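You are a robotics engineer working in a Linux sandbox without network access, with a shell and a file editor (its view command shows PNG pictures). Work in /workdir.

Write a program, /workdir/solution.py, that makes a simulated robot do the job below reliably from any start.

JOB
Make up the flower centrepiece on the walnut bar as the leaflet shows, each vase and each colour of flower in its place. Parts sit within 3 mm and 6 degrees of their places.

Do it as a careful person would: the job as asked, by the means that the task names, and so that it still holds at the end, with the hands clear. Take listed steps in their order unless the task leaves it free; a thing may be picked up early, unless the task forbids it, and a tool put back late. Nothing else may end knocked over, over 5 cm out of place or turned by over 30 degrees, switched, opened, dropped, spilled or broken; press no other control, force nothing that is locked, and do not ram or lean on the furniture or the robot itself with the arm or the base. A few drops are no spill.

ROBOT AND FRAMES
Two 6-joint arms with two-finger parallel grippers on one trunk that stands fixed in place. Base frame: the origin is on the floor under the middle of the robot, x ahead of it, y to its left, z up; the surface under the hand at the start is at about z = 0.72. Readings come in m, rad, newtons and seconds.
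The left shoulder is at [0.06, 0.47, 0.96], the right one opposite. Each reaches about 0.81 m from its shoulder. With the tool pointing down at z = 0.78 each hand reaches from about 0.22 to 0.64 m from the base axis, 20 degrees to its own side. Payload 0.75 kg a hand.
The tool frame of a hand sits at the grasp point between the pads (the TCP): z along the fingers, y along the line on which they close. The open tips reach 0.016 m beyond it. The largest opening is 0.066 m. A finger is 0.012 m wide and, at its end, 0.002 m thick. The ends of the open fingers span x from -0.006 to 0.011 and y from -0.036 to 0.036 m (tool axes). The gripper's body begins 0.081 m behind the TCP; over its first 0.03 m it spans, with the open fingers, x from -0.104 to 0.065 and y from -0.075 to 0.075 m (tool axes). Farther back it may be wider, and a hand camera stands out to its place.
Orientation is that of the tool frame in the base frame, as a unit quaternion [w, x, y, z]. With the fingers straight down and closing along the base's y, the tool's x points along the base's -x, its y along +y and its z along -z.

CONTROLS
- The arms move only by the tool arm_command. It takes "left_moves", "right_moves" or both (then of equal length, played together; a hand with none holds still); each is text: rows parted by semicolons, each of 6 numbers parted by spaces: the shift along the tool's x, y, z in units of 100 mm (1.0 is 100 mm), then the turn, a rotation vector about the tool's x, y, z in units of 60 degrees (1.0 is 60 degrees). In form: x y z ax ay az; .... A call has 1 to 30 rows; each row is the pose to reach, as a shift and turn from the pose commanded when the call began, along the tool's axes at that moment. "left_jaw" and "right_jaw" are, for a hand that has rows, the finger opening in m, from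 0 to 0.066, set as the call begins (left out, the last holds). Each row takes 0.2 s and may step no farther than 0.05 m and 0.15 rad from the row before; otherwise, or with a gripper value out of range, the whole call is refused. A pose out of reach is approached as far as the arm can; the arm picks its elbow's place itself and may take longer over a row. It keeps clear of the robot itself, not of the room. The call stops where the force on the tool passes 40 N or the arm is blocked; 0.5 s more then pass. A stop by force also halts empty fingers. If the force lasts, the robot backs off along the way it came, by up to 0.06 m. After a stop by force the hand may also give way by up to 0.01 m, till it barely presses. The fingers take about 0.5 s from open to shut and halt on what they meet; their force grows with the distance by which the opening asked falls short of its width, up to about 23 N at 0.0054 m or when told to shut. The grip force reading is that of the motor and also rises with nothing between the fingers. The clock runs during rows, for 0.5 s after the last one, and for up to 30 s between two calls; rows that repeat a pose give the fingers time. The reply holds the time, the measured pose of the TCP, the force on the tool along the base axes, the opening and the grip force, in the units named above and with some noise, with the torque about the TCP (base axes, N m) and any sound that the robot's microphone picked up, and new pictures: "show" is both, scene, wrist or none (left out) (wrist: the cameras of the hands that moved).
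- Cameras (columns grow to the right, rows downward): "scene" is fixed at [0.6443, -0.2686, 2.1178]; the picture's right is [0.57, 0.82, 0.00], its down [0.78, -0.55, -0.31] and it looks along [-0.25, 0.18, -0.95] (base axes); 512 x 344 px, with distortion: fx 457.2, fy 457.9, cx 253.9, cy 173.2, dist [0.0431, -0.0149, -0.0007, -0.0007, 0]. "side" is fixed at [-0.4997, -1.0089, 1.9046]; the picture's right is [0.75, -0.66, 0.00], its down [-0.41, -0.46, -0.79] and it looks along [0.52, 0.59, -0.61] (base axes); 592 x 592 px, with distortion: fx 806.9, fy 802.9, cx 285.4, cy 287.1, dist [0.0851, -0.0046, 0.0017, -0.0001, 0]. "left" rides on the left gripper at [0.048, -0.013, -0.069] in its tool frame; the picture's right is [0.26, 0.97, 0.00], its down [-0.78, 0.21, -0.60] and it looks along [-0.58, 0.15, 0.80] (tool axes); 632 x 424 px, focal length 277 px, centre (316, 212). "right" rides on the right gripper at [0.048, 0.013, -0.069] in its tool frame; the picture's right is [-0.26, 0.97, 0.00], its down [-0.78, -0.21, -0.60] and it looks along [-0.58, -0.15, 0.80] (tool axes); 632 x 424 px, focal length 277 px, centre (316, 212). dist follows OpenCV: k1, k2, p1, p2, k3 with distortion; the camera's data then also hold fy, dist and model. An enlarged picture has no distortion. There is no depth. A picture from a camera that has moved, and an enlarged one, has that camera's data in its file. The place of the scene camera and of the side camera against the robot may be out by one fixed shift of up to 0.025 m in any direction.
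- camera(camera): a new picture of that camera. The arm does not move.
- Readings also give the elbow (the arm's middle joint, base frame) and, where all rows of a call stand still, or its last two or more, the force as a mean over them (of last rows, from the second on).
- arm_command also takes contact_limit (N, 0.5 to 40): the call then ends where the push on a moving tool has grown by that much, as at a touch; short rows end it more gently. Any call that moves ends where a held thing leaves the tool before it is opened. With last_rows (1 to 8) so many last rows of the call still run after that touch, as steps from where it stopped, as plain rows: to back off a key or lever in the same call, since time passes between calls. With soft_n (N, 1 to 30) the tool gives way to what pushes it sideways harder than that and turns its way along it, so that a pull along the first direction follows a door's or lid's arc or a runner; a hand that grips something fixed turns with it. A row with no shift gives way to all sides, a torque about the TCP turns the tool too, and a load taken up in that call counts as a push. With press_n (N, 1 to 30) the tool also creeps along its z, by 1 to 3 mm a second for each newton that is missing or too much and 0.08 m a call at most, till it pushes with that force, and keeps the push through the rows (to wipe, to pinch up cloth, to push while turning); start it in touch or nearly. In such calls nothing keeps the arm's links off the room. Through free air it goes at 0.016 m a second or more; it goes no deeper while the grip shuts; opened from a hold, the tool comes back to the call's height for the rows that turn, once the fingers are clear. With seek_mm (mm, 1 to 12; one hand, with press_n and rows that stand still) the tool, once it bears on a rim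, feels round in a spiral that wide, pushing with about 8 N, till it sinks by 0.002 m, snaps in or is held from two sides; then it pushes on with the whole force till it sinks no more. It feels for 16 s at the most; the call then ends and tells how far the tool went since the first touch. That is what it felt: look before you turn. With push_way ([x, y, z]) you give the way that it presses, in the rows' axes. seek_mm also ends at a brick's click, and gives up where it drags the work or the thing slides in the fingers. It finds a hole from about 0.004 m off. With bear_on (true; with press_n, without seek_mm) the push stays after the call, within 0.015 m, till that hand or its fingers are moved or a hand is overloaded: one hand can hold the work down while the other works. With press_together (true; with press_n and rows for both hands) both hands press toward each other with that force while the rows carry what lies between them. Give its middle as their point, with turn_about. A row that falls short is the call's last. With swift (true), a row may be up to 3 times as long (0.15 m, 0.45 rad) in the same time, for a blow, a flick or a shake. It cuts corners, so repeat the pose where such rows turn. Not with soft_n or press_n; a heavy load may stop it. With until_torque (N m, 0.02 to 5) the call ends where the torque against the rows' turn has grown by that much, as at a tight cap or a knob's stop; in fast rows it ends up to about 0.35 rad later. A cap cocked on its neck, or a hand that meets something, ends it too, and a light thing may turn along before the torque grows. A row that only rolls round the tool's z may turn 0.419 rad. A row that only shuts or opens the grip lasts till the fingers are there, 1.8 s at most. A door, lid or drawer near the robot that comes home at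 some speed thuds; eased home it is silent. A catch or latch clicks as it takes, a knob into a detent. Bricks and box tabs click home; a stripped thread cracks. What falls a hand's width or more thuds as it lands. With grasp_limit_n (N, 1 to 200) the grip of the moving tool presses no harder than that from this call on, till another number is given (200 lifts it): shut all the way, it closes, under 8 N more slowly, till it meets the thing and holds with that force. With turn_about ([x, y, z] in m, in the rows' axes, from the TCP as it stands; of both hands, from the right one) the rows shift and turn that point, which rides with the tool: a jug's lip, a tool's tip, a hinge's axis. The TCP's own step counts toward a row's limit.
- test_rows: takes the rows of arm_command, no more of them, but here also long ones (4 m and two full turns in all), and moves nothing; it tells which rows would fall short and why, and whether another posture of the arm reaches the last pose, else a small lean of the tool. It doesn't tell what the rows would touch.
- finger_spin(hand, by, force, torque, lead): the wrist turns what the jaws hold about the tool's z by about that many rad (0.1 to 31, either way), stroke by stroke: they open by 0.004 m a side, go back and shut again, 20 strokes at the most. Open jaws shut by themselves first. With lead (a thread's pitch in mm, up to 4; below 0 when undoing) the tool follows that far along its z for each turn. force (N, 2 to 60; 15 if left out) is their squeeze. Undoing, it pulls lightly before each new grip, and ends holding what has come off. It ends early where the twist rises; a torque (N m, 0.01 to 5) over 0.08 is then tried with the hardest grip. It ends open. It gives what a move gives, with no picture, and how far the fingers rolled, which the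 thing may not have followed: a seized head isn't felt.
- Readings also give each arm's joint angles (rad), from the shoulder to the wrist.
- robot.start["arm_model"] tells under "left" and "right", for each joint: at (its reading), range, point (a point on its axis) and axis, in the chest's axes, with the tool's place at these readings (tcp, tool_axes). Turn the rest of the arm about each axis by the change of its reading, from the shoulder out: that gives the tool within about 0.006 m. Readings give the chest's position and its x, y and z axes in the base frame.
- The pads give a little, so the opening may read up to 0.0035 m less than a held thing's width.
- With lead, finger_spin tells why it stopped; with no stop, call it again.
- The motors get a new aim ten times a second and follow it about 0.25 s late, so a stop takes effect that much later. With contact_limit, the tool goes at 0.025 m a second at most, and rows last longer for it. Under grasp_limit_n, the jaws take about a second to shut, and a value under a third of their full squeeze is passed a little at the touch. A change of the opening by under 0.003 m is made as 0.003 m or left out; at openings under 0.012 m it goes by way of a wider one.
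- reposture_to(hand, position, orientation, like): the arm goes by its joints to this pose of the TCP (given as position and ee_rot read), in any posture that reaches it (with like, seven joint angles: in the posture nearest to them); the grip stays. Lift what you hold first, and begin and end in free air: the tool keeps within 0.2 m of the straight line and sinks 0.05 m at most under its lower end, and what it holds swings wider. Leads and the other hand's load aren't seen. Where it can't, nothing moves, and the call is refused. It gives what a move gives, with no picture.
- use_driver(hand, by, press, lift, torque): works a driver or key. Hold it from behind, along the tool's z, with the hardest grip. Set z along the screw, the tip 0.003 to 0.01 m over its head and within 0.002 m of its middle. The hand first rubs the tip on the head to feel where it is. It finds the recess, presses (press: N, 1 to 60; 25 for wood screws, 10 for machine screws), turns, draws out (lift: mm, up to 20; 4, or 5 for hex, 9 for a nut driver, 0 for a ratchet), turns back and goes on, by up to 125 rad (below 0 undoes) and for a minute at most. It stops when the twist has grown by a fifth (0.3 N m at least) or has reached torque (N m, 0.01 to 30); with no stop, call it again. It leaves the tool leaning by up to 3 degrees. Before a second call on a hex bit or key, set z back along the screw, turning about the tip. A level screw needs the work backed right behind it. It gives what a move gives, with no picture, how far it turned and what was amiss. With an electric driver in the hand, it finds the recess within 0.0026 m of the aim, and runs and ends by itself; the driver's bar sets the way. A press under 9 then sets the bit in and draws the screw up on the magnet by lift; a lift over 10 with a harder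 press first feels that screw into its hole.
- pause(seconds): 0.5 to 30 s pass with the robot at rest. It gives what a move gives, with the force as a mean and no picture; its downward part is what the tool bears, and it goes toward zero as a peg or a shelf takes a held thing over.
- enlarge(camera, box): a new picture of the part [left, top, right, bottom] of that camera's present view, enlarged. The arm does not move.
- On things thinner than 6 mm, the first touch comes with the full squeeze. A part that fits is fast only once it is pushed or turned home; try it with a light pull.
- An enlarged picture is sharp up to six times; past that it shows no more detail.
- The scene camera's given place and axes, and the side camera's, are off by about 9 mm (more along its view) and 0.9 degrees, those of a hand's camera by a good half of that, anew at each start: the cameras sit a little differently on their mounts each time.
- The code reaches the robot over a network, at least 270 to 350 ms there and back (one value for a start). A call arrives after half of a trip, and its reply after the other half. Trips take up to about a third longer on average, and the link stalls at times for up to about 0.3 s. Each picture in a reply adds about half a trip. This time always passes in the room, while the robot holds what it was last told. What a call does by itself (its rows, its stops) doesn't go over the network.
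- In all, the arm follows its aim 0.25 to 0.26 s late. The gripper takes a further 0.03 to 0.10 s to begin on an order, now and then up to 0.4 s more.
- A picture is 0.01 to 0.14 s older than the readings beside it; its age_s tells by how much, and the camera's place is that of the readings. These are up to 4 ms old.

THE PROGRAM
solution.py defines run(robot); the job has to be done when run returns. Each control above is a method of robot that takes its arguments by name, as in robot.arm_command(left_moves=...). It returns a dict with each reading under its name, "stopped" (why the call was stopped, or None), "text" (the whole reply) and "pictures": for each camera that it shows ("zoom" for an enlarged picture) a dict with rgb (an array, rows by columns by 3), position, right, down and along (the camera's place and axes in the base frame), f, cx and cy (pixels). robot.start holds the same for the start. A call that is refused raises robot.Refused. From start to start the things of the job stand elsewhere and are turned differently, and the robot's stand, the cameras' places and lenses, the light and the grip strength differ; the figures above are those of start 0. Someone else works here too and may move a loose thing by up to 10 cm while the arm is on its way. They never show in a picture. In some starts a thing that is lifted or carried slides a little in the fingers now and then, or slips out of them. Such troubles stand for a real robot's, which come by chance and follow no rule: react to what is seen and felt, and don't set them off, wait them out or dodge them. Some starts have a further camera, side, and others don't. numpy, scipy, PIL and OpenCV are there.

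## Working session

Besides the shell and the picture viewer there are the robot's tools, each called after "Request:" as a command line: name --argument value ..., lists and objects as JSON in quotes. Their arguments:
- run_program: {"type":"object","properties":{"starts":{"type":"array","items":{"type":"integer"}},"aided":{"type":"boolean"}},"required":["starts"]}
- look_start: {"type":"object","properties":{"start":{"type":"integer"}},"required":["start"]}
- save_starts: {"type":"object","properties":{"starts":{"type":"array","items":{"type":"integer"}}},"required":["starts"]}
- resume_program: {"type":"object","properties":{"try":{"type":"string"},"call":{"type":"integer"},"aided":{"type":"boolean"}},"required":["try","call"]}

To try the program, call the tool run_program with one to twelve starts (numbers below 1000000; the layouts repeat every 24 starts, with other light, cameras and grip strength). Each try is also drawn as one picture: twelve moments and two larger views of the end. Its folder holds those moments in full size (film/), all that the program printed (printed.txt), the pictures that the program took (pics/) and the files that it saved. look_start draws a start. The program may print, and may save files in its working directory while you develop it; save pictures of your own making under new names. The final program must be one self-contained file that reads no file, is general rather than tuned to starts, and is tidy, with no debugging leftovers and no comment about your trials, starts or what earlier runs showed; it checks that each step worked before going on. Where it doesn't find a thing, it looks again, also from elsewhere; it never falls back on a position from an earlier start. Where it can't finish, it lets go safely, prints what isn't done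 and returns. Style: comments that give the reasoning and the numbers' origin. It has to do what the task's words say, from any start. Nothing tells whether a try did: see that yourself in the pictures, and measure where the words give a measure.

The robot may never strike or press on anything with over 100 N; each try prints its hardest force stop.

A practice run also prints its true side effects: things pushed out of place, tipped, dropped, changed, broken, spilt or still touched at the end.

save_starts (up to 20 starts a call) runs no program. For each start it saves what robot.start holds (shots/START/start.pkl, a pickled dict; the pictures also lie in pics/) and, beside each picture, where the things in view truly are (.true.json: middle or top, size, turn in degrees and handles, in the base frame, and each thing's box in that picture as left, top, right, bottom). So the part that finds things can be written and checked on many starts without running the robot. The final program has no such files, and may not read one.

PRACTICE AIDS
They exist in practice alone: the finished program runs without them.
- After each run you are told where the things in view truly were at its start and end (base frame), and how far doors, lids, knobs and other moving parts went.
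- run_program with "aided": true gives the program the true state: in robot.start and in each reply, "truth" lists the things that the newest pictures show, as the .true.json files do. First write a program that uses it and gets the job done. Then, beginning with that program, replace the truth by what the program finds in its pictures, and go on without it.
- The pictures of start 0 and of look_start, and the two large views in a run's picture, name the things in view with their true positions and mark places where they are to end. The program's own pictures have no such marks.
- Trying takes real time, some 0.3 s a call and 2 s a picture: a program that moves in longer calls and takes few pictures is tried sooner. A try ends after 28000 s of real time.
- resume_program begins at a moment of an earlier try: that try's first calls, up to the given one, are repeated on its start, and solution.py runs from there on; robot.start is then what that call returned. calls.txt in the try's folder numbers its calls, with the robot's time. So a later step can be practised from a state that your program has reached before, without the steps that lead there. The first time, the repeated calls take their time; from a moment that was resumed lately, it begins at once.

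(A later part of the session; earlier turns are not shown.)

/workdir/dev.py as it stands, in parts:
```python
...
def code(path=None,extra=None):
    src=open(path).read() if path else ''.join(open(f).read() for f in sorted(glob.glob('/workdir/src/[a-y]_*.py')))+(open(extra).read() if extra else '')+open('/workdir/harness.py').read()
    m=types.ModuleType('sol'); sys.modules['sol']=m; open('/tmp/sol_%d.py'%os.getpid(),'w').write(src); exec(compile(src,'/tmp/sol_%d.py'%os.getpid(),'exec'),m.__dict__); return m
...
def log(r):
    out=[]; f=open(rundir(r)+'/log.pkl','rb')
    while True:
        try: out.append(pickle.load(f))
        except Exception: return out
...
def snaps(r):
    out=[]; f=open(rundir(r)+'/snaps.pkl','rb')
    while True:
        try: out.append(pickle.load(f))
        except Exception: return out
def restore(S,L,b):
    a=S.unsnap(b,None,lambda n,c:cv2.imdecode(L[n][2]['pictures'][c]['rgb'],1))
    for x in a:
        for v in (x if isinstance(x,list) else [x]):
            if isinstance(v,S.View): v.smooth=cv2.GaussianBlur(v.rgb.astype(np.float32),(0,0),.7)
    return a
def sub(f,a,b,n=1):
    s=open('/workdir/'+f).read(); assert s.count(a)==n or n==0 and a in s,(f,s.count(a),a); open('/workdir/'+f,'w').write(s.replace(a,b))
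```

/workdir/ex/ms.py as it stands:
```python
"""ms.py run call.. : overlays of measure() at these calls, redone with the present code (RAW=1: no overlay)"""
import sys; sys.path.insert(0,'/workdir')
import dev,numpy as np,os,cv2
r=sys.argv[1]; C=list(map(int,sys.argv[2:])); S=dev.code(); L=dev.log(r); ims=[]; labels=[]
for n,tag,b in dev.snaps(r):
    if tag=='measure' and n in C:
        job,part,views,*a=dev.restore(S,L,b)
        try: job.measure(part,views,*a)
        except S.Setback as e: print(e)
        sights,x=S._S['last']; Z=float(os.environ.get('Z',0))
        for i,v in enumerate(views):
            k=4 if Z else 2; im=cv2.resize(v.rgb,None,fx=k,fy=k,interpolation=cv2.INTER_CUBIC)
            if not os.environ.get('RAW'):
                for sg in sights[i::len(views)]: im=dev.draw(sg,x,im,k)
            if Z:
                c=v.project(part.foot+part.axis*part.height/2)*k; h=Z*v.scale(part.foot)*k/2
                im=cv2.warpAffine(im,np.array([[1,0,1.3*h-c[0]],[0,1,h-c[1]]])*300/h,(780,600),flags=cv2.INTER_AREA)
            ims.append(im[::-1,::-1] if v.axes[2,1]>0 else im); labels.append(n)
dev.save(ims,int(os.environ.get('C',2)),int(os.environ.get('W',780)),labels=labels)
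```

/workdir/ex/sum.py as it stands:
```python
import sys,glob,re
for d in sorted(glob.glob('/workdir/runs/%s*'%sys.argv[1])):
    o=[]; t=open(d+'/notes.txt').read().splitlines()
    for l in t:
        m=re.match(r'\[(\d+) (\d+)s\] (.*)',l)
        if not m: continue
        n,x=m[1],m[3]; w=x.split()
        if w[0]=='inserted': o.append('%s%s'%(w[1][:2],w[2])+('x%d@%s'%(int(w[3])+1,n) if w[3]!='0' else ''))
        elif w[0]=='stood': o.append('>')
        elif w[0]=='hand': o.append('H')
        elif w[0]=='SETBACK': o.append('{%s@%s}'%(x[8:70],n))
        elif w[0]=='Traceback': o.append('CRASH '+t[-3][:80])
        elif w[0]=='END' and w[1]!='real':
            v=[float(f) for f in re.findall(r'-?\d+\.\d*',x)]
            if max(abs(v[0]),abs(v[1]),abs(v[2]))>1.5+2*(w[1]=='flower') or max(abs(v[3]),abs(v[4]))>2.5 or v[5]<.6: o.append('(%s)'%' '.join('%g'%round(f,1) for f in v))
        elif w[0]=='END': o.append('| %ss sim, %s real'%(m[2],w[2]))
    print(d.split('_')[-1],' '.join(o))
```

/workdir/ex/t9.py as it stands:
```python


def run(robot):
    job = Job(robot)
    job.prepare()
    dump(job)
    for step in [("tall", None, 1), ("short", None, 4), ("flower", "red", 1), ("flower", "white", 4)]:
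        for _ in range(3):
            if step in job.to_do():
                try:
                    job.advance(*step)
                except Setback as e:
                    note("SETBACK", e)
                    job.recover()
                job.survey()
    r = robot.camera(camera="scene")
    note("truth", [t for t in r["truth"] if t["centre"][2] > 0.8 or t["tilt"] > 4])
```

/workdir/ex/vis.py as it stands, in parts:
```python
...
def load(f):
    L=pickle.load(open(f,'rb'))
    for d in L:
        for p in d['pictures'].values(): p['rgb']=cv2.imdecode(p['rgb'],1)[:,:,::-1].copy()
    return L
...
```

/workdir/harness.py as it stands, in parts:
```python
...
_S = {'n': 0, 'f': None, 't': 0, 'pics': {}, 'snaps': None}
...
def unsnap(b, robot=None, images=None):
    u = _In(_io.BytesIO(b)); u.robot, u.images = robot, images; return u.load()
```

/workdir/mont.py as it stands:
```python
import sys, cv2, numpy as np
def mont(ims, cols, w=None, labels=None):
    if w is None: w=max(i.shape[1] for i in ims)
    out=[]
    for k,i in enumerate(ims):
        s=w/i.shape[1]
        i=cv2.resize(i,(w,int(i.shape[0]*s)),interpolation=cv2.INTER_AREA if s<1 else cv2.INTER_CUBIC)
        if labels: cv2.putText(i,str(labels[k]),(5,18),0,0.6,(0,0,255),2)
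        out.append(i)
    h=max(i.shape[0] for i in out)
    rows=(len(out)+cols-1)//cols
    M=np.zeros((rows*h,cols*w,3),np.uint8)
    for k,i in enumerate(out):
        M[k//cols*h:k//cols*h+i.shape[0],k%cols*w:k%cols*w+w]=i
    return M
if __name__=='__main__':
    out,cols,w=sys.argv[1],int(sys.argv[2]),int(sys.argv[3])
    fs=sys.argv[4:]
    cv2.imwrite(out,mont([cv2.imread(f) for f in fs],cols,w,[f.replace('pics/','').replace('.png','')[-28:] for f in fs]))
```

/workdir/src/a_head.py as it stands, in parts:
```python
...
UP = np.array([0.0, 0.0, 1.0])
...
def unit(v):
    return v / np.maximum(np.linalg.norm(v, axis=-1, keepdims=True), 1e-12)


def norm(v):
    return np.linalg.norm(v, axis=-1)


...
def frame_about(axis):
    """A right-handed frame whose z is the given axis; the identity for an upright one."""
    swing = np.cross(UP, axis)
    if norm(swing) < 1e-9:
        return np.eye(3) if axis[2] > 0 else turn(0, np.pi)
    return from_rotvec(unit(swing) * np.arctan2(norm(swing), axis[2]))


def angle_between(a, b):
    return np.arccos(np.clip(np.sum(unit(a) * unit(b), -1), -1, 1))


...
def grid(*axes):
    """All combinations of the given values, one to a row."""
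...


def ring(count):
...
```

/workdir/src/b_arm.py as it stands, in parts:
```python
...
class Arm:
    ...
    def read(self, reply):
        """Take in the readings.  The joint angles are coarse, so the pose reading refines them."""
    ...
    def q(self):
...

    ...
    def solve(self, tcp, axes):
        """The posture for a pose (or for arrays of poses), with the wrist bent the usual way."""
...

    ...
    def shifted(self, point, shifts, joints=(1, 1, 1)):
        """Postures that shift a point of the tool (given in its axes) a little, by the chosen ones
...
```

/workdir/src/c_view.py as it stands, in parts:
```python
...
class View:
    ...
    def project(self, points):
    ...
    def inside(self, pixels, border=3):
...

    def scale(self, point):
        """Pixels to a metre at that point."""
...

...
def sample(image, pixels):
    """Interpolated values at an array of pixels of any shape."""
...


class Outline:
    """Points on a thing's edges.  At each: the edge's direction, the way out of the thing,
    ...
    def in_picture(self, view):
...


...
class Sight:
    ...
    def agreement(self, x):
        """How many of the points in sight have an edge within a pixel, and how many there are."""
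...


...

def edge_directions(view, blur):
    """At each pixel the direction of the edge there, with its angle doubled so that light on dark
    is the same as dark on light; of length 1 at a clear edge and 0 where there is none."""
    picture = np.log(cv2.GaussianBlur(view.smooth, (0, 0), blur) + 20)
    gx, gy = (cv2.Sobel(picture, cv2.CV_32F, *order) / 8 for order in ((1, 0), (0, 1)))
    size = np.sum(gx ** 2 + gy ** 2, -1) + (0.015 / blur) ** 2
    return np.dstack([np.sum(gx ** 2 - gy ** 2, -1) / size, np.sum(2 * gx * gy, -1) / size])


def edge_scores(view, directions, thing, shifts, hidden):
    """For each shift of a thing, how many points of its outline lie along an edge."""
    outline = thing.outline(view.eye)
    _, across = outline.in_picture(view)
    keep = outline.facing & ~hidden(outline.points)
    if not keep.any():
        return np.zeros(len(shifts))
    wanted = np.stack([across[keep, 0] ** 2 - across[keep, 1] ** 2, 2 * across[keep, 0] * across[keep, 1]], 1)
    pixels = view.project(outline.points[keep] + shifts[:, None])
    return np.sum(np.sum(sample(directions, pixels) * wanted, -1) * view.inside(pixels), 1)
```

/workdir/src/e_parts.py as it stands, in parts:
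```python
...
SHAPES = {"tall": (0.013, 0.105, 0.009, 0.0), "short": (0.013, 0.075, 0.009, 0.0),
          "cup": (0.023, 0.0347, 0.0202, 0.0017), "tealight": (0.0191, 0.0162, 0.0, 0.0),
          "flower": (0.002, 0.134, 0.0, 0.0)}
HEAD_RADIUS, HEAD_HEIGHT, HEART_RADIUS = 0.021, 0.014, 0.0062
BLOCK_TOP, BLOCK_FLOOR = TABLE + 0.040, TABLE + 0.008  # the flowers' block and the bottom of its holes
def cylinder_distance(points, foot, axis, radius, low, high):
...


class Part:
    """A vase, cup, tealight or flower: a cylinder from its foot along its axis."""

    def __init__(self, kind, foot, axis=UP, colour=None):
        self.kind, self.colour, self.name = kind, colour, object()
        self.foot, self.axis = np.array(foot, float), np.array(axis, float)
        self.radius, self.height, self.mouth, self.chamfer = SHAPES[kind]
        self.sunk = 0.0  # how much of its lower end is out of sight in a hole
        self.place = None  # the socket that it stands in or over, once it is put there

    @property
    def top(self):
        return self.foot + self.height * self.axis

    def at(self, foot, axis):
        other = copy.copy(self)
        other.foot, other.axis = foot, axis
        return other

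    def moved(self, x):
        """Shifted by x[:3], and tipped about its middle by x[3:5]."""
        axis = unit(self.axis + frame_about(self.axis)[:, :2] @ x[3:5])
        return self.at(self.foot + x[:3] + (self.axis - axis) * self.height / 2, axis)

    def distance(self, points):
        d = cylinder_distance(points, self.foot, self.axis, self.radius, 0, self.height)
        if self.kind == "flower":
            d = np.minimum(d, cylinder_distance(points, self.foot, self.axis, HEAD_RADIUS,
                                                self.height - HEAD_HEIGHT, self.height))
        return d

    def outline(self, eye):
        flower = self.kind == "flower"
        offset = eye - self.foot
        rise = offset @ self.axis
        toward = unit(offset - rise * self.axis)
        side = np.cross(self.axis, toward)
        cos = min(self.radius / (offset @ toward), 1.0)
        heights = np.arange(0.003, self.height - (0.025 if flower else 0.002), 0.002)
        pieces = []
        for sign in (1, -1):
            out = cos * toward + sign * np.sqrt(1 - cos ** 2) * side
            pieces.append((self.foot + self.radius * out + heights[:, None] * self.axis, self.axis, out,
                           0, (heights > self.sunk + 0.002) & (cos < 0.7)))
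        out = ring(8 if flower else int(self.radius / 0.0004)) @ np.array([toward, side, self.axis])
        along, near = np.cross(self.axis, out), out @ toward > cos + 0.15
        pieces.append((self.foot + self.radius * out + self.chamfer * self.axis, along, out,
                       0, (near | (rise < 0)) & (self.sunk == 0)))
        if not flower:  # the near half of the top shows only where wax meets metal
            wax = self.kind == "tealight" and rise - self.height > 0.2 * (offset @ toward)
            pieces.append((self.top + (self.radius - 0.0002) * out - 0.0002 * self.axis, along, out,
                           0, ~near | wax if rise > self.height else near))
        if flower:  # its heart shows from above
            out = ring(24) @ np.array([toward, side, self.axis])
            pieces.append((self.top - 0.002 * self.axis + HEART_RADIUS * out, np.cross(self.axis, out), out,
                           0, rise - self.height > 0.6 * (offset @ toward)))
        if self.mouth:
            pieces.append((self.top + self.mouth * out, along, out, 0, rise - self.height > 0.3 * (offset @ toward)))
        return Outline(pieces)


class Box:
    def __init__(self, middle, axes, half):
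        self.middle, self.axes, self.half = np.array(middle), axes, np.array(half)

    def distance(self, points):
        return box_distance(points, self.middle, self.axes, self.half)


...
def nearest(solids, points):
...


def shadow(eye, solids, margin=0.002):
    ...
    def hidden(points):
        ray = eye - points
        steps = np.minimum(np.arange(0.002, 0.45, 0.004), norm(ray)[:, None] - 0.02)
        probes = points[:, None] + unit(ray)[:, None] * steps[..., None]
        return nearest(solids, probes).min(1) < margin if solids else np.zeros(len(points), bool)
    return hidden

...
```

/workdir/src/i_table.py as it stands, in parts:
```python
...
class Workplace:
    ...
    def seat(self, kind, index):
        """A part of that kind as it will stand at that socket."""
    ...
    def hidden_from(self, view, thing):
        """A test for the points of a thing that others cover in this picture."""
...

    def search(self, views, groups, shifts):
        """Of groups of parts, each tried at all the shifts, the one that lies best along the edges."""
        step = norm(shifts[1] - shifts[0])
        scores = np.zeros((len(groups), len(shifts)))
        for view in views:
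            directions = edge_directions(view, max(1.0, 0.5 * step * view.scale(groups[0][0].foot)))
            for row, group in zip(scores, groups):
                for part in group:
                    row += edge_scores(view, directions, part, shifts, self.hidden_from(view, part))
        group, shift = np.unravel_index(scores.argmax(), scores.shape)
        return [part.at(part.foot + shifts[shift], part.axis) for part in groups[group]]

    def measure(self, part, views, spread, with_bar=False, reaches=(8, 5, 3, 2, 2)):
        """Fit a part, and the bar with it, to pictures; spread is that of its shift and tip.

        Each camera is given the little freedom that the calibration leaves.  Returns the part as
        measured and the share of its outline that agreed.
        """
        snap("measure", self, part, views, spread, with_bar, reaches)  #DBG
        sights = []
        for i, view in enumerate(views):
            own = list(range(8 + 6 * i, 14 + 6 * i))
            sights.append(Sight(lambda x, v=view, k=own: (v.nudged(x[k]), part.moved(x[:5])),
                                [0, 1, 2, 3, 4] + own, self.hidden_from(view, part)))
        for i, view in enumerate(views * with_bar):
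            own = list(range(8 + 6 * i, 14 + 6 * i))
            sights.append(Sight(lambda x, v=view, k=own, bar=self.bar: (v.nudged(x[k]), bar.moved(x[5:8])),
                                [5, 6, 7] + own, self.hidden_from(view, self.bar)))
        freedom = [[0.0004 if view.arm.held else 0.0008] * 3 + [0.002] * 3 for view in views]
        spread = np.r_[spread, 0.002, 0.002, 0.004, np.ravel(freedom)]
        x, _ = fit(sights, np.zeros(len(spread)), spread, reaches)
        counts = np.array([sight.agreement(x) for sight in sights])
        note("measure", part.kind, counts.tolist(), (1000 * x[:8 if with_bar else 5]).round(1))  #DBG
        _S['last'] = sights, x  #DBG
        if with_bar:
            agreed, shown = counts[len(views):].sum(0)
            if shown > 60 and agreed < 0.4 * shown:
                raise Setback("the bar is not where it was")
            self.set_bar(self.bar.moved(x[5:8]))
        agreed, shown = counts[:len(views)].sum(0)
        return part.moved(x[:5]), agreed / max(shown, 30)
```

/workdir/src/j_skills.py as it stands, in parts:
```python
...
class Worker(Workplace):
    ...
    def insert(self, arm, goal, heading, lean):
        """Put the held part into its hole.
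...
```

```bash
cd /workdir && python3 ex/sum.py 019; for s in 3 4 20; do grep -h "truth" runs/019_start$s/notes.txt | cut -c1-700; done; awk '/plan flower red/{f=1} f' runs/019_start3/notes.txt | grep -v " way \|truth" | cut -c1-150 | head -64
```

```text
start20 ta1 sh4x2@133 fl1 (2.2 -4.8 0.2 -1 4.3 0.4) fl4 (2.3 3.3 -0.5 -2.1 -0 0.5) | 498s sim, 265 real
start3 ta1 > sh4 fl1 (2.3 4.5 0.3 -0.8 -3.6 0.5) {the flower is not where it was@218} {the flower is not where it was@228} fl4 (2 -1.2 -4.9 -0.8 0.4 0.5) | 624s sim, 324 real
start4 ta1 > sh4 {the flower is not where it was@157} {the flower is not where it was@164} fl1 (-0.5 1.1 -0 -0.3 -0.8 0.5) fl4 (-3.6 6.6 6.3 1.7 -3.1 0.5) | 545s sim, 282 real
[276 624s] truth [{'name': 'chrysanthemum', 'centre': [0.523, -0.113, 0.811], 'size': [0.042, 0.042, 0.134], 'yaw': -54.0, 'tilt': 9, 'foot_top_z': [0.74, 0.881]}, {'name': 'chrysanthemum', 'centre': [0.521, 0.047, 0.841], 'size': [0.042, 0.042, 0.134], 'yaw': 15.0, 'tilt': 9, 'foot_top_z': [0.77, 0.911]}]
[248 545s] truth [{'name': 'chrysanthemum', 'centre': [0.538, -0.076, 0.811], 'size': [0.042, 0.042, 0.134], 'yaw': -51.0, 'tilt': 8, 'foot_top_z': [0.74, 0.882]}, {'name': 'chrysanthemum', 'centre': [0.524, 0.079, 0.841], 'size': [0.042, 0.042, 0.134], 'yaw': 27.0, 'tilt': 8, 'foot_top_z': [0.77, 0.912]}]
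[229 498s] truth [{'name': 'chrysanthemum', 'centre': [0.465, -0.071, 0.811], 'size': [0.042, 0.042, 0.134], 'yaw': -45.0, 'tilt': 8, 'foot_top_z': [0.74, 0.881]}, {'name': 'chrysanthemum', 'centre': [0.473, 0.084, 0.841], 'size': [0.042, 0.042, 0.134], 'yaw': 17.0, 'tilt': 8, 'foot_top_z': [0.77, 0.911]}]
[175 401s] === plan flower red 1 best 1.0328 direct 0.9829 relay 0
[175 401s] watch right 0.8186 0.1700 [-8. 56.]
[177 411s] measure flower [[85, 100]] [  0.1   2.3  -0.2 -22.9 -59.2]
[177 411s] locate [-0.4  5.2 -0.1] 0.8500
[177 411s] take flower right [ 50. -73.] 0.1260 1.0257
[179 420s] measure flower [[40, 44], [82, 100]] [-0.3  0.2 -0.3 15.4 -2.3]
[179 420s] locate [-1.3  0.4 -0.3] 0.8472
[183 427s] shut [0.4 0.6 0.7] 0.0393
[186 438s] watch left 0.7871 0.2100 [-185.571   28.   ]
[191 448s] measure flower [[39, 45], [110, 112], [0, 0], [89, 103]] [ 1.  -0.1 -0.1  5.5  7.7  0.   0.2  0.9]
[191 448s] insert flower 1 right 0.0000 [ 0.93  0.73  0.95 -0.44  0.68  0.59]
[195 454s] measure flower [[39, 44], [109, 112], [0, 0], [124, 139]] [-0.  -0.2 -0.4 -3.   0.7  0.2  0.   0.3]
[197 456s] home [-1.2  0.7  3.6] [ 0.1 -0.3]
[198 459s] slid [-0.7  1.1 -5.3] [ 0.5 -0.4]
[199 462s] upright [ -1.6   1.7 -33.3] [-0.  -0.3]
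[202 464s] measure flower [[39, 44], [69, 73], [0, 0], [184, 200]] [-0.  -0.1  0.   0.2  2.   0.2 -0.1  0.4]
[202 464s] seen [ -2.    1.7 -33.6] [ 0.1 -0.2]
[202 464s] inserted flower 1 0
[207 472s] measure flower [[19, 30], [19, 52], [0, 0], [151, 165]] [  1.4   0.3   0.2 -13.2 -62.8  -0.3  -0.3  -0.3]
[207 472s] END flower 1 [2.3 4.5 0.3] [-0.8 -3.6] 0.4634
[214 486s] survey False Counter({'short': 3, 'tealight': 3, 'cup': 3, 'tall': 2, 'white': 2, 'red': 2, 'yellow': 2})
[214 486s] === plan flower white 4 best 1.0616 direct 1.0616 relay 0
[214 486s] watch right 0.7877 0.1700 [ 8. 56.]
[216 498s] measure flower [[53, 100]] [-0.9  0.3 -0.   6.2  3.3]
[216 498s] locate [ 9.7  2.1 -0. ] 0.5300
[216 498s] take flower right [20.  3.] 0.1260 1.0775
[218 506s] measure flower [[26, 40], [43, 100]] [ -0.9   1.6  -0.8  39.4 -28.4]
[218 506s] SETBACK the flower is not where it was
[224 511s] survey False Counter({'short': 3, 'tealight': 3, 'cup': 3, 'tall': 2, 'white': 2, 'red': 2, 'yellow': 2})
[224 511s] === plan flower white 4 best 1.0616 direct 1.0616 relay 0
[224 511s] watch right 0.7881 0.1700 [ 8. 56.]
[226 524s] measure flower [[52, 100]] [-1.   0.5 -0.2  8.9 -3.8]
[226 524s] locate [ 9.4 -1.2 -0.2] 0.5200
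[226 524s] take flower right [20.  3.] 0.1260 1.0791
[228 532s] measure flower [[26, 41], [40, 100]] [-0.6 -1.5 -0.5 26.7 18.9]
[228 532s] SETBACK the flower is not where it was
[239 536s] survey False Counter({'short': 3, 'tealight': 3, 'cup': 3, 'tall': 2, 'white': 2, 'red': 2, 'yellow': 2})
[239 536s] === plan flower white 4 best 1.0616 direct 1.0616 relay 0
[239 536s] watch right 0.7883 0.1700 [ 8. 56.]
[241 552s] measure flower [[65, 100]] [-0.5  0.3 -0.1 -6.8  9.2]
[241 552s] locate [10.9  1.7 -0.1] 0.6500
[241 552s] take flower right [20.  3.] 0.1260 1.0718
[243 560s] measure flower [[24, 40], [58, 100]] [  0.7   1.7  -0.8   2.2 -35.8]
[243 560s] locate [-12.4  -1.9  -0.7] 0.5857
[247 568s] shut [-2.6 -0.5 -1.8] 0.0398
[249 575s] watch left 0.7248 0.2600 [-179.3973   28.    ]
[254 585s] measure flower [[47, 134], [95, 109], [71, 72], [35, 35]] [  0.5   2.6   0.1  -3.  -13.5   0.3  -0.1   0.3]
[254 585s] measure flower [[40, 134], [96, 110], [70, 71], [35, 35]] [-1.   0.9  1.6 -7.6 -8.1  0.1  0.2 -0.1]
[254 585s] insert flower 4 right 0.0000 [ 0.67  0.62  1.03 -0.    1.14  0.01]
[258 593s] measure flower [[114, 130], [100, 112], [108, 108], [78, 78]] [ -0.8   0.9  -1.8  30.1 -34.6  -0.   -0.    0.1]
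[259 595s] home [0.4 1.1 4.5] [-0.1 -0.3]
[260 597s] slid [ 0.2  1.1 -5.6] [ 0.8 -0.2]
[261 600s] upright [ -0.5   0.4 -28. ] [ 0.  -0.1]
[264 603s] measure flower [[87, 104], [72, 80], [122, 122], [131, 133]] [-0.1  0.2  0.1 -2.1 -8.6 -0.1  0.  -0.1]
[264 603s] seen [  0.    0.9 -27.8] [-0.4 -0.4]
[264 603s] inserted flower 4 0
[269 611s] measure flower [[41, 76], [23, 52], [126, 127], [93, 93]] [  1.1  -0.7  -4.9 -13.2   6.7  -0.2   0.   -0.3]
[269 611s] END flower 4 [ 2.  -1.2 -4.9] [-0.8  0.4] 0.5000
[275 624s] survey False Counter({'short': 3, 'tealight': 3, 'cup': 3, 'tall': 2, 'red': 2, 'yellow': 2, 'white': 1})
[276 624s] END real 324 s cpu 51 s
```

View /workdir/runs/019_start3/film.png

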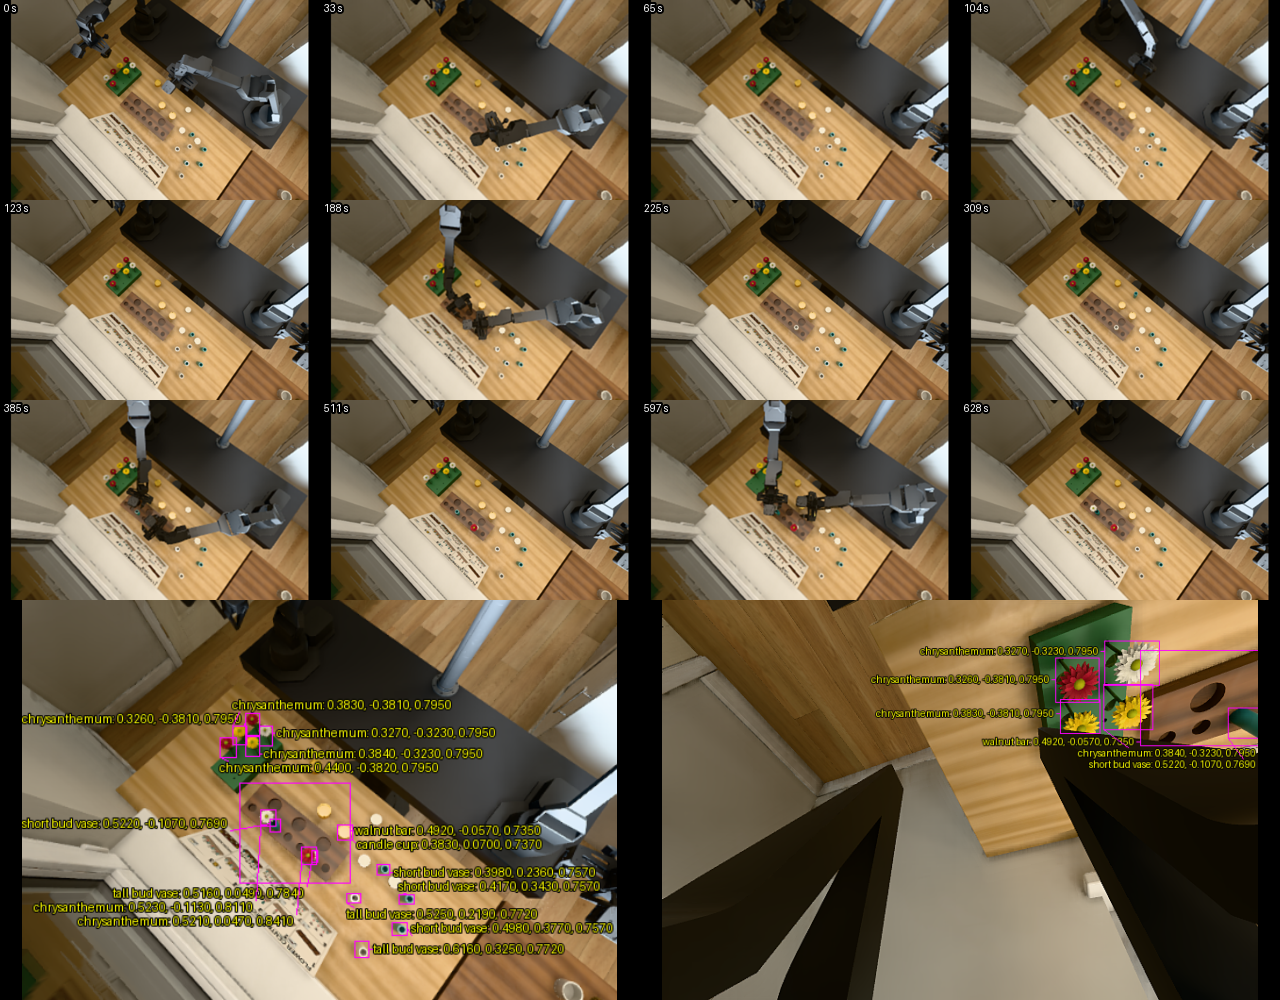

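```bash
cd /workdir
python3 - <<'E'
import json,glob,collections
c=collections.Counter()
for n in range(24):
    d=json.load(open(glob.glob(f'/workdir/shots/{n}/pics/*scene.true.json')[0])); d=d if isinstance(d,list) else d['things']
    c.update((t['tilt'],t['centre'][2],tuple(t['foot_top_z'])) for t in d if 'chry' in t['name'])
print(c)
E
Z=0.17 C=3 W=600 python3 ex/ms.py 019_start3 216 218 207 254
```

```text
Counter({(3, 0.795, (0.727, 0.864)): 168})
[0 0s] measure flower [[19, 30], [19, 52], [0, 0], [151, 165]] [  1.4   0.3   0.2 -13.2 -62.8  -0.3  -0.3  -0.3]
[0 0s] measure flower [[53, 100]] [-0.9  0.3 -0.   6.2  3.3]
[0 0s] measure flower [[26, 40], [43, 100]] [ -0.9   1.6  -0.8  39.4 -28.4]
[0 0s] measure flower [[47, 134], [95, 109], [71, 72], [35, 35]] [  0.5   2.6   0.1  -3.  -13.5   0.3  -0.1   0.3]
[0 0s] measure flower [[40, 134], [96, 110], [70, 71], [35, 35]] [-1.   0.9  1.6 -7.6 -8.1  0.1  0.2 -0.1]
```

View /workdir/v/m.png

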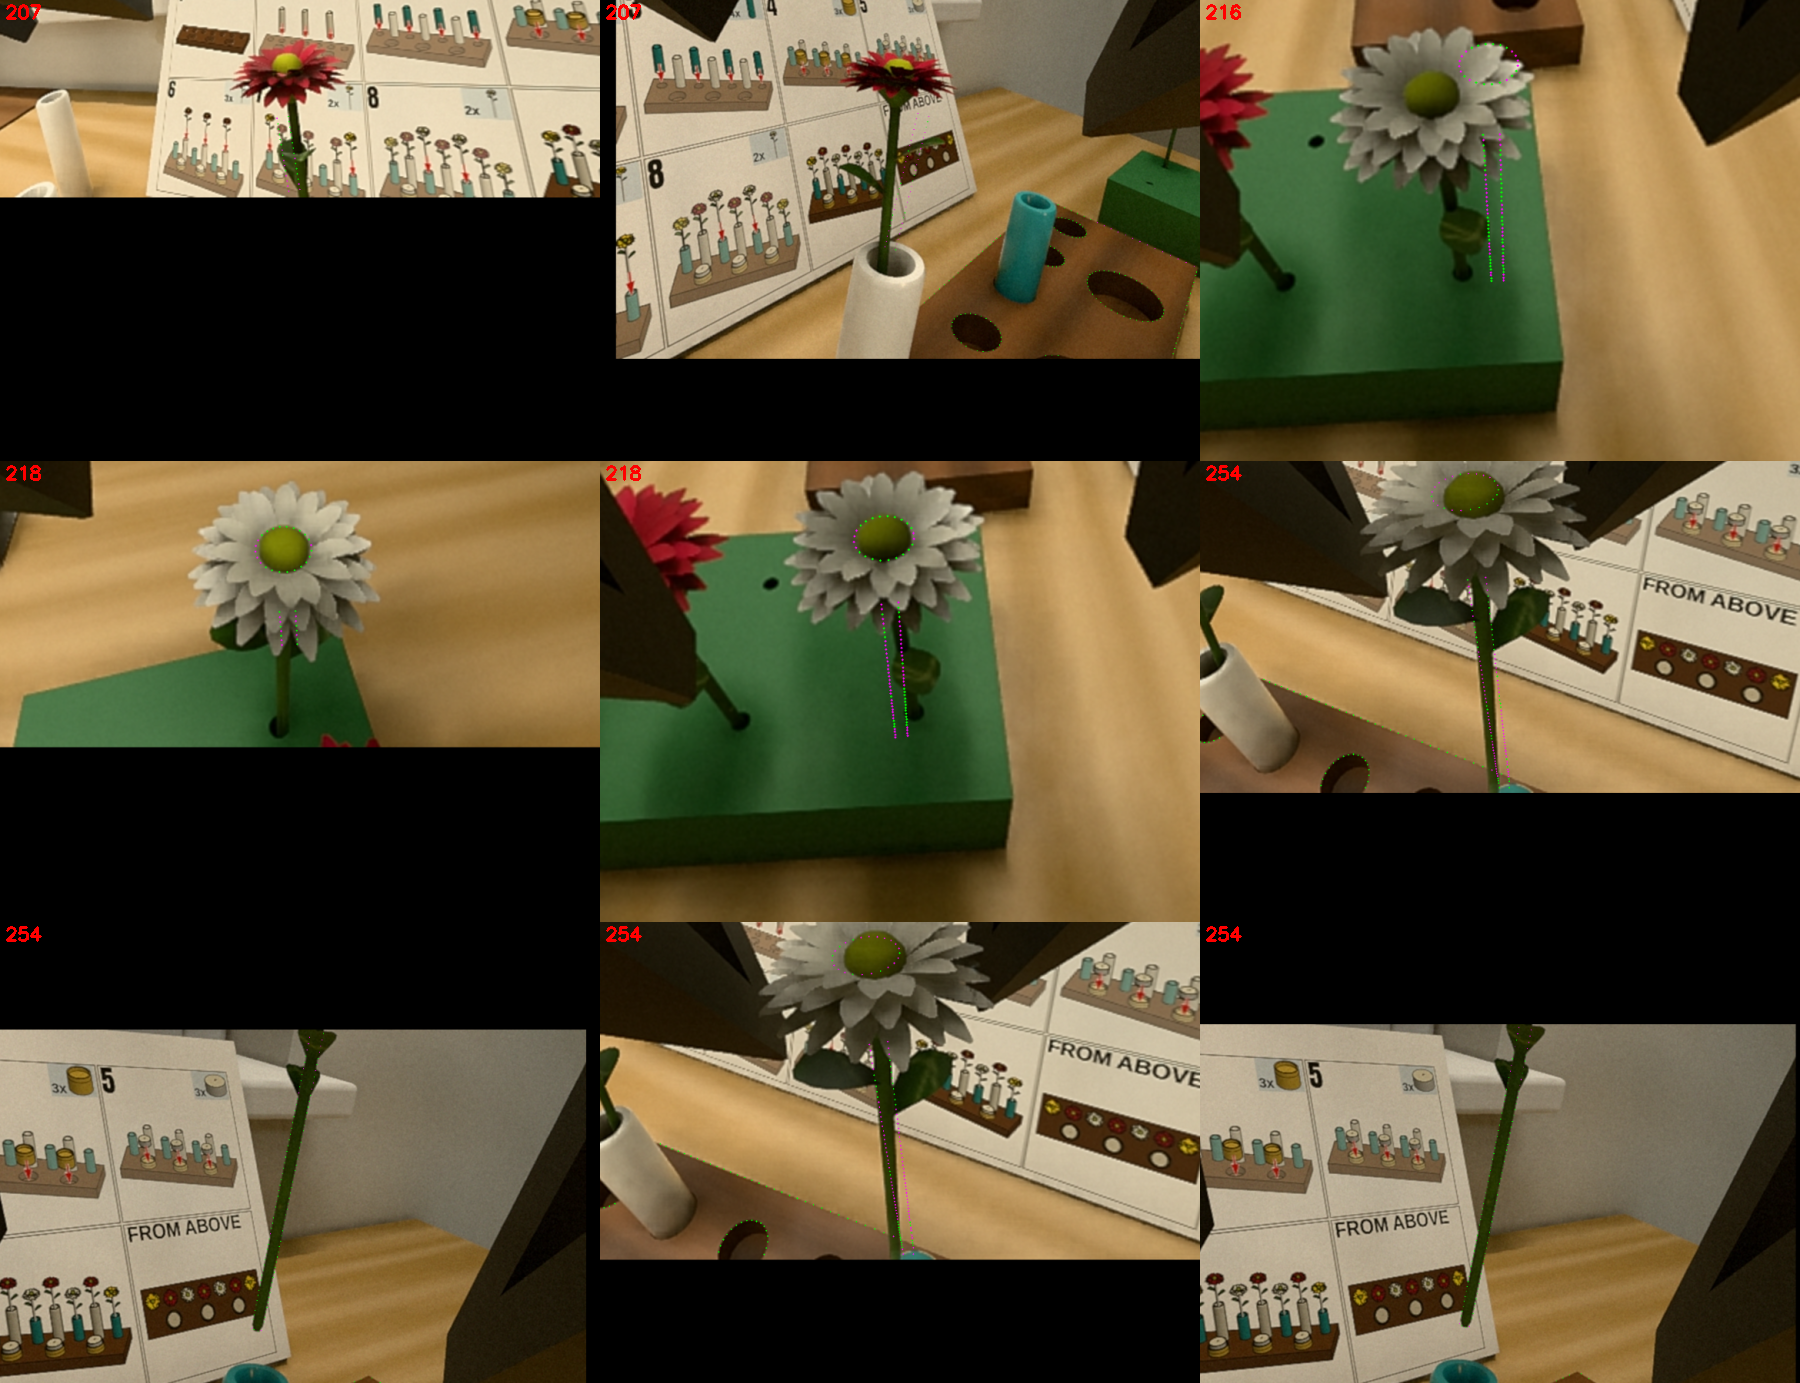

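```bash
cd /workdir && python3 - <<'E'
from dev import sub
# ---- edges with polarity in the search
s=open('src/c_view.py').read()
i=s.index('def edge_directions')
s=s[:i]+'''def edge_directions(view, blur):
    """At each pixel the direction of the edge there, of length 1 at a clear edge and 0 where there
    is none: first with its angle doubled, so that light on dark is the same as dark on light, then
    pointing to the lighter side."""
    picture = np.log(cv2.GaussianBlur(view.smooth, (0, 0), blur) + 20)
    gx, gy = (cv2.Sobel(picture, cv2.CV_32F, *order) / 8 for order in ((1, 0), (0, 1)))
    size = np.sum(gx ** 2 + gy ** 2, -1) + (0.015 / blur) ** 2
    return np.dstack([np.sum(gx ** 2 - gy ** 2, -1) / size, np.sum(2 * gx * gy, -1) / size,
                      gx.sum(-1) / np.sqrt(3 * size), gy.sum(-1) / np.sqrt(3 * size)])


def edge_scores(view, directions, outline, keep, shifts):
    """For each shift of an outline, how many of the points to keep lie along an edge."""
    keep = keep & outline.facing
    if not keep.any():
        return np.zeros(len(shifts))
    (x, y), step = outline.in_picture(view)[1][keep].T, outline.step[keep]
    wanted = np.stack([(x ** 2 - y ** 2) * (step == 0), 2 * x * y * (step == 0), x * step, y * step], 1)
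    pixels = view.project(outline.points[keep] + shifts[:, None])
    return np.sum(np.sum(sample(directions, pixels) * wanted, -1) * view.inside(pixels), 1)
'''
open('src/c_view.py','w').write(s)
s=open('src/e_parts.py').read()
i=s.index('class Part:'); j=s.index('class Box:')
s=s[:i]+'''class Part:
    """A vase, cup, tealight or flower: a cylinder from its foot along its axis."""

    def __init__(self, kind, foot, axis=UP, colour=None):
        self.kind, self.colour, self.name = kind, colour, object()
        self.foot, self.axis = np.array(foot, float), np.array(axis, float)
        self.radius, self.height, self.mouth, self.chamfer = SHAPES[kind]
        self.sunk = 0.0  # how much of its lower end is out of sight in a hole
        self.place = None  # the socket that it stands in or over, once it is put there
        self.seated = False  # whether it was seen to sit there as it should

    @property
    def top(self):
        return self.foot + self.height * self.axis

    @property
    def middle(self):
        return self.foot + self.height / 2 * self.axis

    def at(self, foot, axis):
        other = copy.copy(self)
        other.foot, other.axis = foot, axis
        return other

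    def tipped(self, angles, height):
        """Tipped by two small angles about the point at that height of its axis."""
        axis = unit(self.axis + frame_about(self.axis)[:, :2] @ angles)
        return self.at(self.foot + (self.axis - axis) * height, axis)

    def moved(self, x):
        """Shifted by x[:3], and tipped about its middle by x[3:5]."""
        return self.at(self.foot + x[:3], self.axis).tipped(x[3:5], self.height / 2)

    def distance(self, points):
        d = cylinder_distance(points, self.foot, self.axis, self.radius, 0, self.height)
        if self.kind == "flower":
            d = np.minimum(d, cylinder_distance(points, self.foot, self.axis, HEAD_RADIUS,
                                                self.height - HEAD_HEIGHT, self.height))
        return d

    def outline(self, eye):
        flower = self.kind == "flower"
        offset = eye - self.foot
        rise = offset @ self.axis
        toward = unit(offset - rise * self.axis)
        side, away = np.cross(self.axis, toward), max(offset @ toward, 1e-4)
        cos, above = min(self.radius / away, 1.0), (rise - self.height) / away
        heights = np.arange(0.003, self.height - (0.019 if flower else 0.002), 0.002)
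        shown = (heights > self.sunk + 0.002) & (cos < 0.7)
        if flower:
            shown &= self.height - HEAD_HEIGHT - heights > above * HEAD_RADIUS
        pieces = []
        for sign in (1, -1):  # a stem is darker than nearly all that can lie behind it
            out = cos * toward + sign * np.sqrt(1 - cos ** 2) * side
            pieces.append((self.foot + self.radius * out + heights[:, None] * self.axis, self.axis, out, int(flower), shown))
        if flower:  # the stem's round end, and the heart, a ball flattened to 0.68
            for height, radius, flat, count in ((self.radius, self.radius, 1.0, 12), (HEART_HEIGHT, HEART_RADIUS, 0.68, 44)):
                squash = np.eye(3) + (flat - 1) * np.outer(self.axis, self.axis)
                up = unit(np.cross(np.linalg.solve(squash, offset - height * self.axis), side))
                out = ring(count) @ np.array([side, up, 0 * up])
                along = ring(count) @ np.array([up, -side, 0 * up]) @ squash
                if flat == 1:
                    shown = (out @ up < 0) & (self.sunk == 0)
                else:  # from low down the petals cover its lower half
                    shown = (above > 0.6) | (above > 0.15) & (out @ up > 0.3)
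                pieces.append((self.foot + height * self.axis + radius * out @ squash, along, out, int(flat == 1), shown))
            return Outline(pieces)
        out = ring(int(self.radius / 0.0004)) @ np.array([toward, side, self.axis])
        along, near = np.cross(self.axis, out), out @ toward > cos + 0.15
        pieces.append((self.foot + self.radius * out + self.chamfer * self.axis, along, out,
                       0, (near | (rise < 0)) & (self.sunk == 0)))
        wax = self.kind == "tealight" and above > 0.2  # only there the near half of the top shows
        pieces.append((self.top + (self.radius - 0.0002) * out - 0.0002 * self.axis, along, out,
                       0, ~near | wax if above > 0 else near))
        if self.mouth:
            pieces.append((self.top + self.mouth * out, along, out, 0, above > 0.3))
        return Outline(pieces)


'''+s[j:]
open('src/e_parts.py','w').write(s)
sub('src/e_parts.py','HEAD_RADIUS, HEAD_HEIGHT, HEART_RADIUS = 0.021, 0.014, 0.0062','HEAD_RADIUS, HEAD_HEIGHT = 0.021, 0.014\nHEART_RADIUS, HEART_HEIGHT = 0.0062, 0.130')
sub('src/e_parts.py','''        ray = eye - points
        steps = np.minimum(np.arange(0.002, 0.45, 0.004), norm(ray)[:, None] - 0.02)
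        probes = points[:, None] + unit(ray)[:, None] * steps[..., None]
        return nearest(solids, probes).min(1) < margin if solids else np.zeros(len(points), bool)
''','''        ray, middle = eye - points, points.mean(0)
        steps = np.minimum(np.arange(0.002, 0.45, 0.004), norm(ray)[:, None] - 0.02)
        probes = points[:, None] + unit(ray)[:, None] * steps[..., None]
        line, spread = np.linspace(middle, eye, 40), norm(points - middle).max() + 0.012
        near = [solid for solid in solids if solid.distance(line).min() < spread]
        return nearest(near, probes).min(1) < margin if near else np.zeros(len(points), bool)
''')
s=open('src/i_table.py').read()
i=s.index('    def search('); j=s.index('    def measure(')
s=s[:i]+'''    def search(self, views, groups, shifts):
        """Of groups of parts, each tried at all the shifts, the one that lies best along the edges.

        The groups hold the same parts in different poses; what covers them is taken from the first.
        """
        scores = np.zeros((len(groups), len(shifts)))
        for view in views:
            directions = edge_directions(view, max(1.0, 0.0006 * view.scale(groups[0][0].middle)))
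            keeps = [~self.hidden_from(view, part)(part.outline(view.eye).points) for part in groups[0]]
            for row, group in zip(scores, groups):
                for part, keep in zip(group, keeps):
                    row += edge_scores(view, directions, part.outline(view.eye), keep, shifts)
        group, shift = np.unravel_index(scores.argmax(), scores.shape)
        return [part.at(part.foot + shifts[shift], part.axis) for part in groups[group]]

    def search_tips(self, views, part, height, most, shifts):
        """The best of a part's poses when it is tipped by up to most about that height, and shifted."""
        steps = np.arange(-most, most + 0.001, 0.0022 / max(height, part.height - height))
        tips = sorted((tip for tip in grid(steps, steps) if norm(tip) <= most), key=norm)
        return self.search(views, [[part.tipped(tip, height)] for tip in tips], shifts)[0]

'''+s[j:]
open('src/i_table.py','w').write(s)
E
cat > ex/fl.py <<'E'
import sys; sys.path.insert(0,'/workdir')
import dev,numpy as np,glob,time,cv2
S=dev.code(); S.note=lambda *a:None; ims=[]; lab=[]
for run in ['019_start3','019_start4','019_start20']:
    L=dev.log(run)
    for n,tag,b in dev.snaps(run):
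        if tag!='measure' or S.unsnap(b)[1].kind!='flower': continue
        job,part,views,spread,wb,reaches=dev.restore(S,L,b); t=time.time()
        held=any(a.held for a in job.arms); st=np.arange(-.004,.0041,.001)
        if part.place is not None:
            part=part.at(part.foot-.008*S.UP,part.axis); part.sunk=.063
            p=job.search_tips(views,part,.063,.18,S.grid(st*1.5,st*1.5,[0]))
        elif not held:
            known=[q for q in job.parts if q.name is part.name][0]; g=[q for q in job.parts if q.kind=='flower' and q.place is None]; w=np.arange(-.014,.0141,.001)
            p=job.search(views,[g],S.grid(w,w,[0]))[g.index(known)]
            p=job.search_tips(views,p,.13,.075,S.grid(st,st,[0]))
        else: p=job.search_tips(views,part,.126,.1,np.zeros((1,3)))
        seen,share=job.measure(p,views,spread,wb,(4,3,2,2))
        sights,x=S._S['last']
        print(run[4:],n,'END' if part.place is not None else 'held' if held else 'block',len(views),[s.agreement(x) for s in sights[:len(views)]],round(share,2),'tilt %.1f'%np.degrees(S.angle_between(seen.axis,S.UP)),(1e3*(seen.foot-(job.seat('flower',part.place).foot if part.place is not None else part.foot))).round(1),'%.1fs'%(time.time()-t))
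E
python3 ex/fl.py; python3 ex/ms.py 018_start7 217 220 236 57 59 71
```

```text
start3 177 block 1 [(90, 108)] 0.83 tilt 3.9 [ 7.   6.  -0.4] 0.3s
start3 179 block 2 [(52, 67), (87, 110)] 0.79 tilt 3.5 [-0.6 -0.2 -0.4] 0.6s
start3 191 held 2 [(41, 51), (108, 113)] 0.91 tilt 1.1 [ 1.1 -0.5  1.3] 0.4s
start3 195 held 2 [(39, 49), (107, 115)] 0.89 tilt 0.1 [ 0.4 -0.4  0.3] 0.4s
start3 202 held 2 [(40, 49), (67, 72)] 0.88 tilt 0.3 [ 0.  -0.3  0.3] 0.4s
start3 207 END 2 [(37, 49), (61, 66)] 0.85 tilt 7.8 [-3. -1. -8.] 0.5s
start3 216 block 1 [(64, 112)] 0.57 tilt 3.8 [-10.2 -11.8  -0.6] 0.3s
start3 218 block 2 [(28, 46), (56, 112)] 0.53 tilt 2.7 [ 5.3 -4.1 -0.6] 0.5s
start3 226 block 1 [(54, 108)] 0.5 tilt 1.5 [-10.5   0.9  -0.3] 0.2s
start3 228 block 2 [(27, 48), (55, 110)] 0.52 tilt 1.0 [ 4.8  1.2 -0.7] 0.5s
start3 241 block 1 [(70, 114)] 0.61 tilt 4.9 [-10.3 -14.1  -0.4] 0.2s
start3 243 block 2 [(29, 44), (63, 114)] 0.58 tilt 5.5 [  2.3 -10.5  -0.1] 0.5s
start3 254 held 2 [(119, 150), (91, 111)] 0.8 tilt 2.8 [-1.8  6.6  0. ] 0.4s
start3 254 held 2 [(110, 124), (87, 112)] 0.83 tilt 2.8 [-3.6  5.1  2.1] 0.4s
start3 258 held 2 [(99, 124), (100, 113)] 0.84 tilt 2.4 [-2.7  3.2  0.5] 0.4s
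start3 264 held 2 [(75, 120), (68, 81)] 0.71 tilt 0.5 [0.2 0.7 0.4] 0.4s
start3 269 END 2 [(32, 64), (51, 66)] 0.64 tilt 7.4 [-0.3  2.5 -8.2] 0.5s
start4 157 block 1 [(92, 110)] 0.84 tilt 3.0 [ 5.7  6.6 -0.5] 0.3s
start4 164 block 1 [(55, 108)] 0.51 tilt 2.9 [10.5  0.  -0.4] 0.4s
start4 170 block 1 [(78, 110)] 0.71 tilt 3.0 [ 0.2  6.4 -0.4] 0.3s
start4 172 block 2 [(61, 71), (65, 108)] 0.7 tilt 2.4 [ 0.7 -2.1  0.3] 0.6s
start4 184 held 2 [(46, 54), (114, 115)] 0.95 tilt 0.7 [-0.3  0.9  0.8] 0.4s
start4 188 held 2 [(46, 54), (110, 113)] 0.93 tilt 0.5 [-0.2  0.  -0.2] 0.4s
start4 201 held 2 [(46, 56), (71, 74)] 0.9 tilt 0.4 [ 0.3 -0.1  0.4] 0.4s
start4 206 END 2 [(32, 57), (52, 64)] 0.69 tilt 8.8 [ 4.2 -3.1 -8.2] 0.5s
start4 213 block 1 [(75, 108)] 0.69 tilt 1.2 [ 2.9  0.2 -0.5] 0.3s
start4 215 block 2 [(44, 91), (72, 106)] 0.59 tilt 3.4 [ 7.9  1.1 -0.2] 0.5s
start4 228 held 2 [(113, 152), (90, 112)] 0.77 tilt 3.1 [ 7.8  4.4 -2.6] 0.4s
start4 232 held 2 [(127, 152), (97, 112)] 0.85 tilt 0.4 [ 4.1  1.4 -1.3] 0.4s
start4 237 held 2 [(78, 118), (63, 77)] 0.72 tilt 0.2 [ 3.2  1.7 -1.6] 0.4s
start4 242 END 2 [(25, 44), (47, 62)] 0.68 tilt 7.1 [ 1.2  3.  -8.7] 0.5s
start20 148 block 1 [(84, 110)] 0.76 tilt 4.0 [ 8.3  5.1 -0.3] 0.3s
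start20 150 block 2 [(42, 77), (81, 110)] 0.66 tilt 4.0 [ 4.4 -0.7 -0.2] 0.6s
start20 162 held 2 [(53, 60), (111, 116)] 0.93 tilt 1.1 [-1.4  1.  -0.6] 0.4s
start20 166 held 2 [(52, 60), (111, 114)] 0.94 tilt 0.3 [-0.  -0.1 -0.1] 0.4s
start20 175 held 2 [(52, 60), (68, 74)] 0.9 tilt 0.5 [-0.3  0.3  0.3] 0.4s
start20 180 END 2 [(46, 55), (55, 64)] 0.85 tilt 8.1 [-0.2 -4.5 -7.8] 0.5s
start20 189 block 1 [(73, 112)] 0.65 tilt 1.4 [ 0.8  4.  -0.5] 0.3s
start20 191 block 2 [(44, 75), (72, 110)] 0.63 tilt 3.1 [ 3.8  2.3 -0.6] 0.5s
start20 206 held 2 [(121, 132), (98, 114)] 0.89 tilt 0.7 [ 1.1  2.1 -0.4] 0.4s
start20 210 held 2 [(112, 132), (95, 115)] 0.84 tilt 1.8 [-1.2 -0.8 -0.1] 0.4s
start20 218 held 2 [(79, 96), (51, 71)] 0.78 tilt 0.4 [-0.1 -0.3  1.6] 0.4s
start20 223 END 2 [(50, 80), (50, 66)] 0.68 tilt 8.5 [-1.2 -3.6 -7.8] 0.5sTraceback (most recent call last):
  File "/workdir/ex/ms.py", line 8, in <module>
    try: job.measure(part,views,*a)
         ~~~~~~~~~~~^^^^^^^^^^^^^^^
  File "/tmp/sol_4358.py", line 1360, in measure
    x, _ = fit(sights, np.zeros(len(spread)), spread, reaches)
           ~~~^^^^^^^^^^^^^^^^^^^^^^^^^^^^^^^^^^^^^^^^^^^^^^^^
  File "/tmp/sol_4358.py", line 495, in fit
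    sight.match(x, reach)
    ~~~~~~~~~~~^^^^^^^^^^
  File "/tmp/sol_4358.py", line 466, in match
    outline = thing.outline(view.eye)
  File "/tmp/sol_4358.py", line 731, in outline
    pieces.append((self.foot + self.radius * out + self.chamfer * self.axis, along, out,
                                                   ^^^^^^^^^^^^
AttributeError: 'Part' object has no attribute 'chamfer'
```

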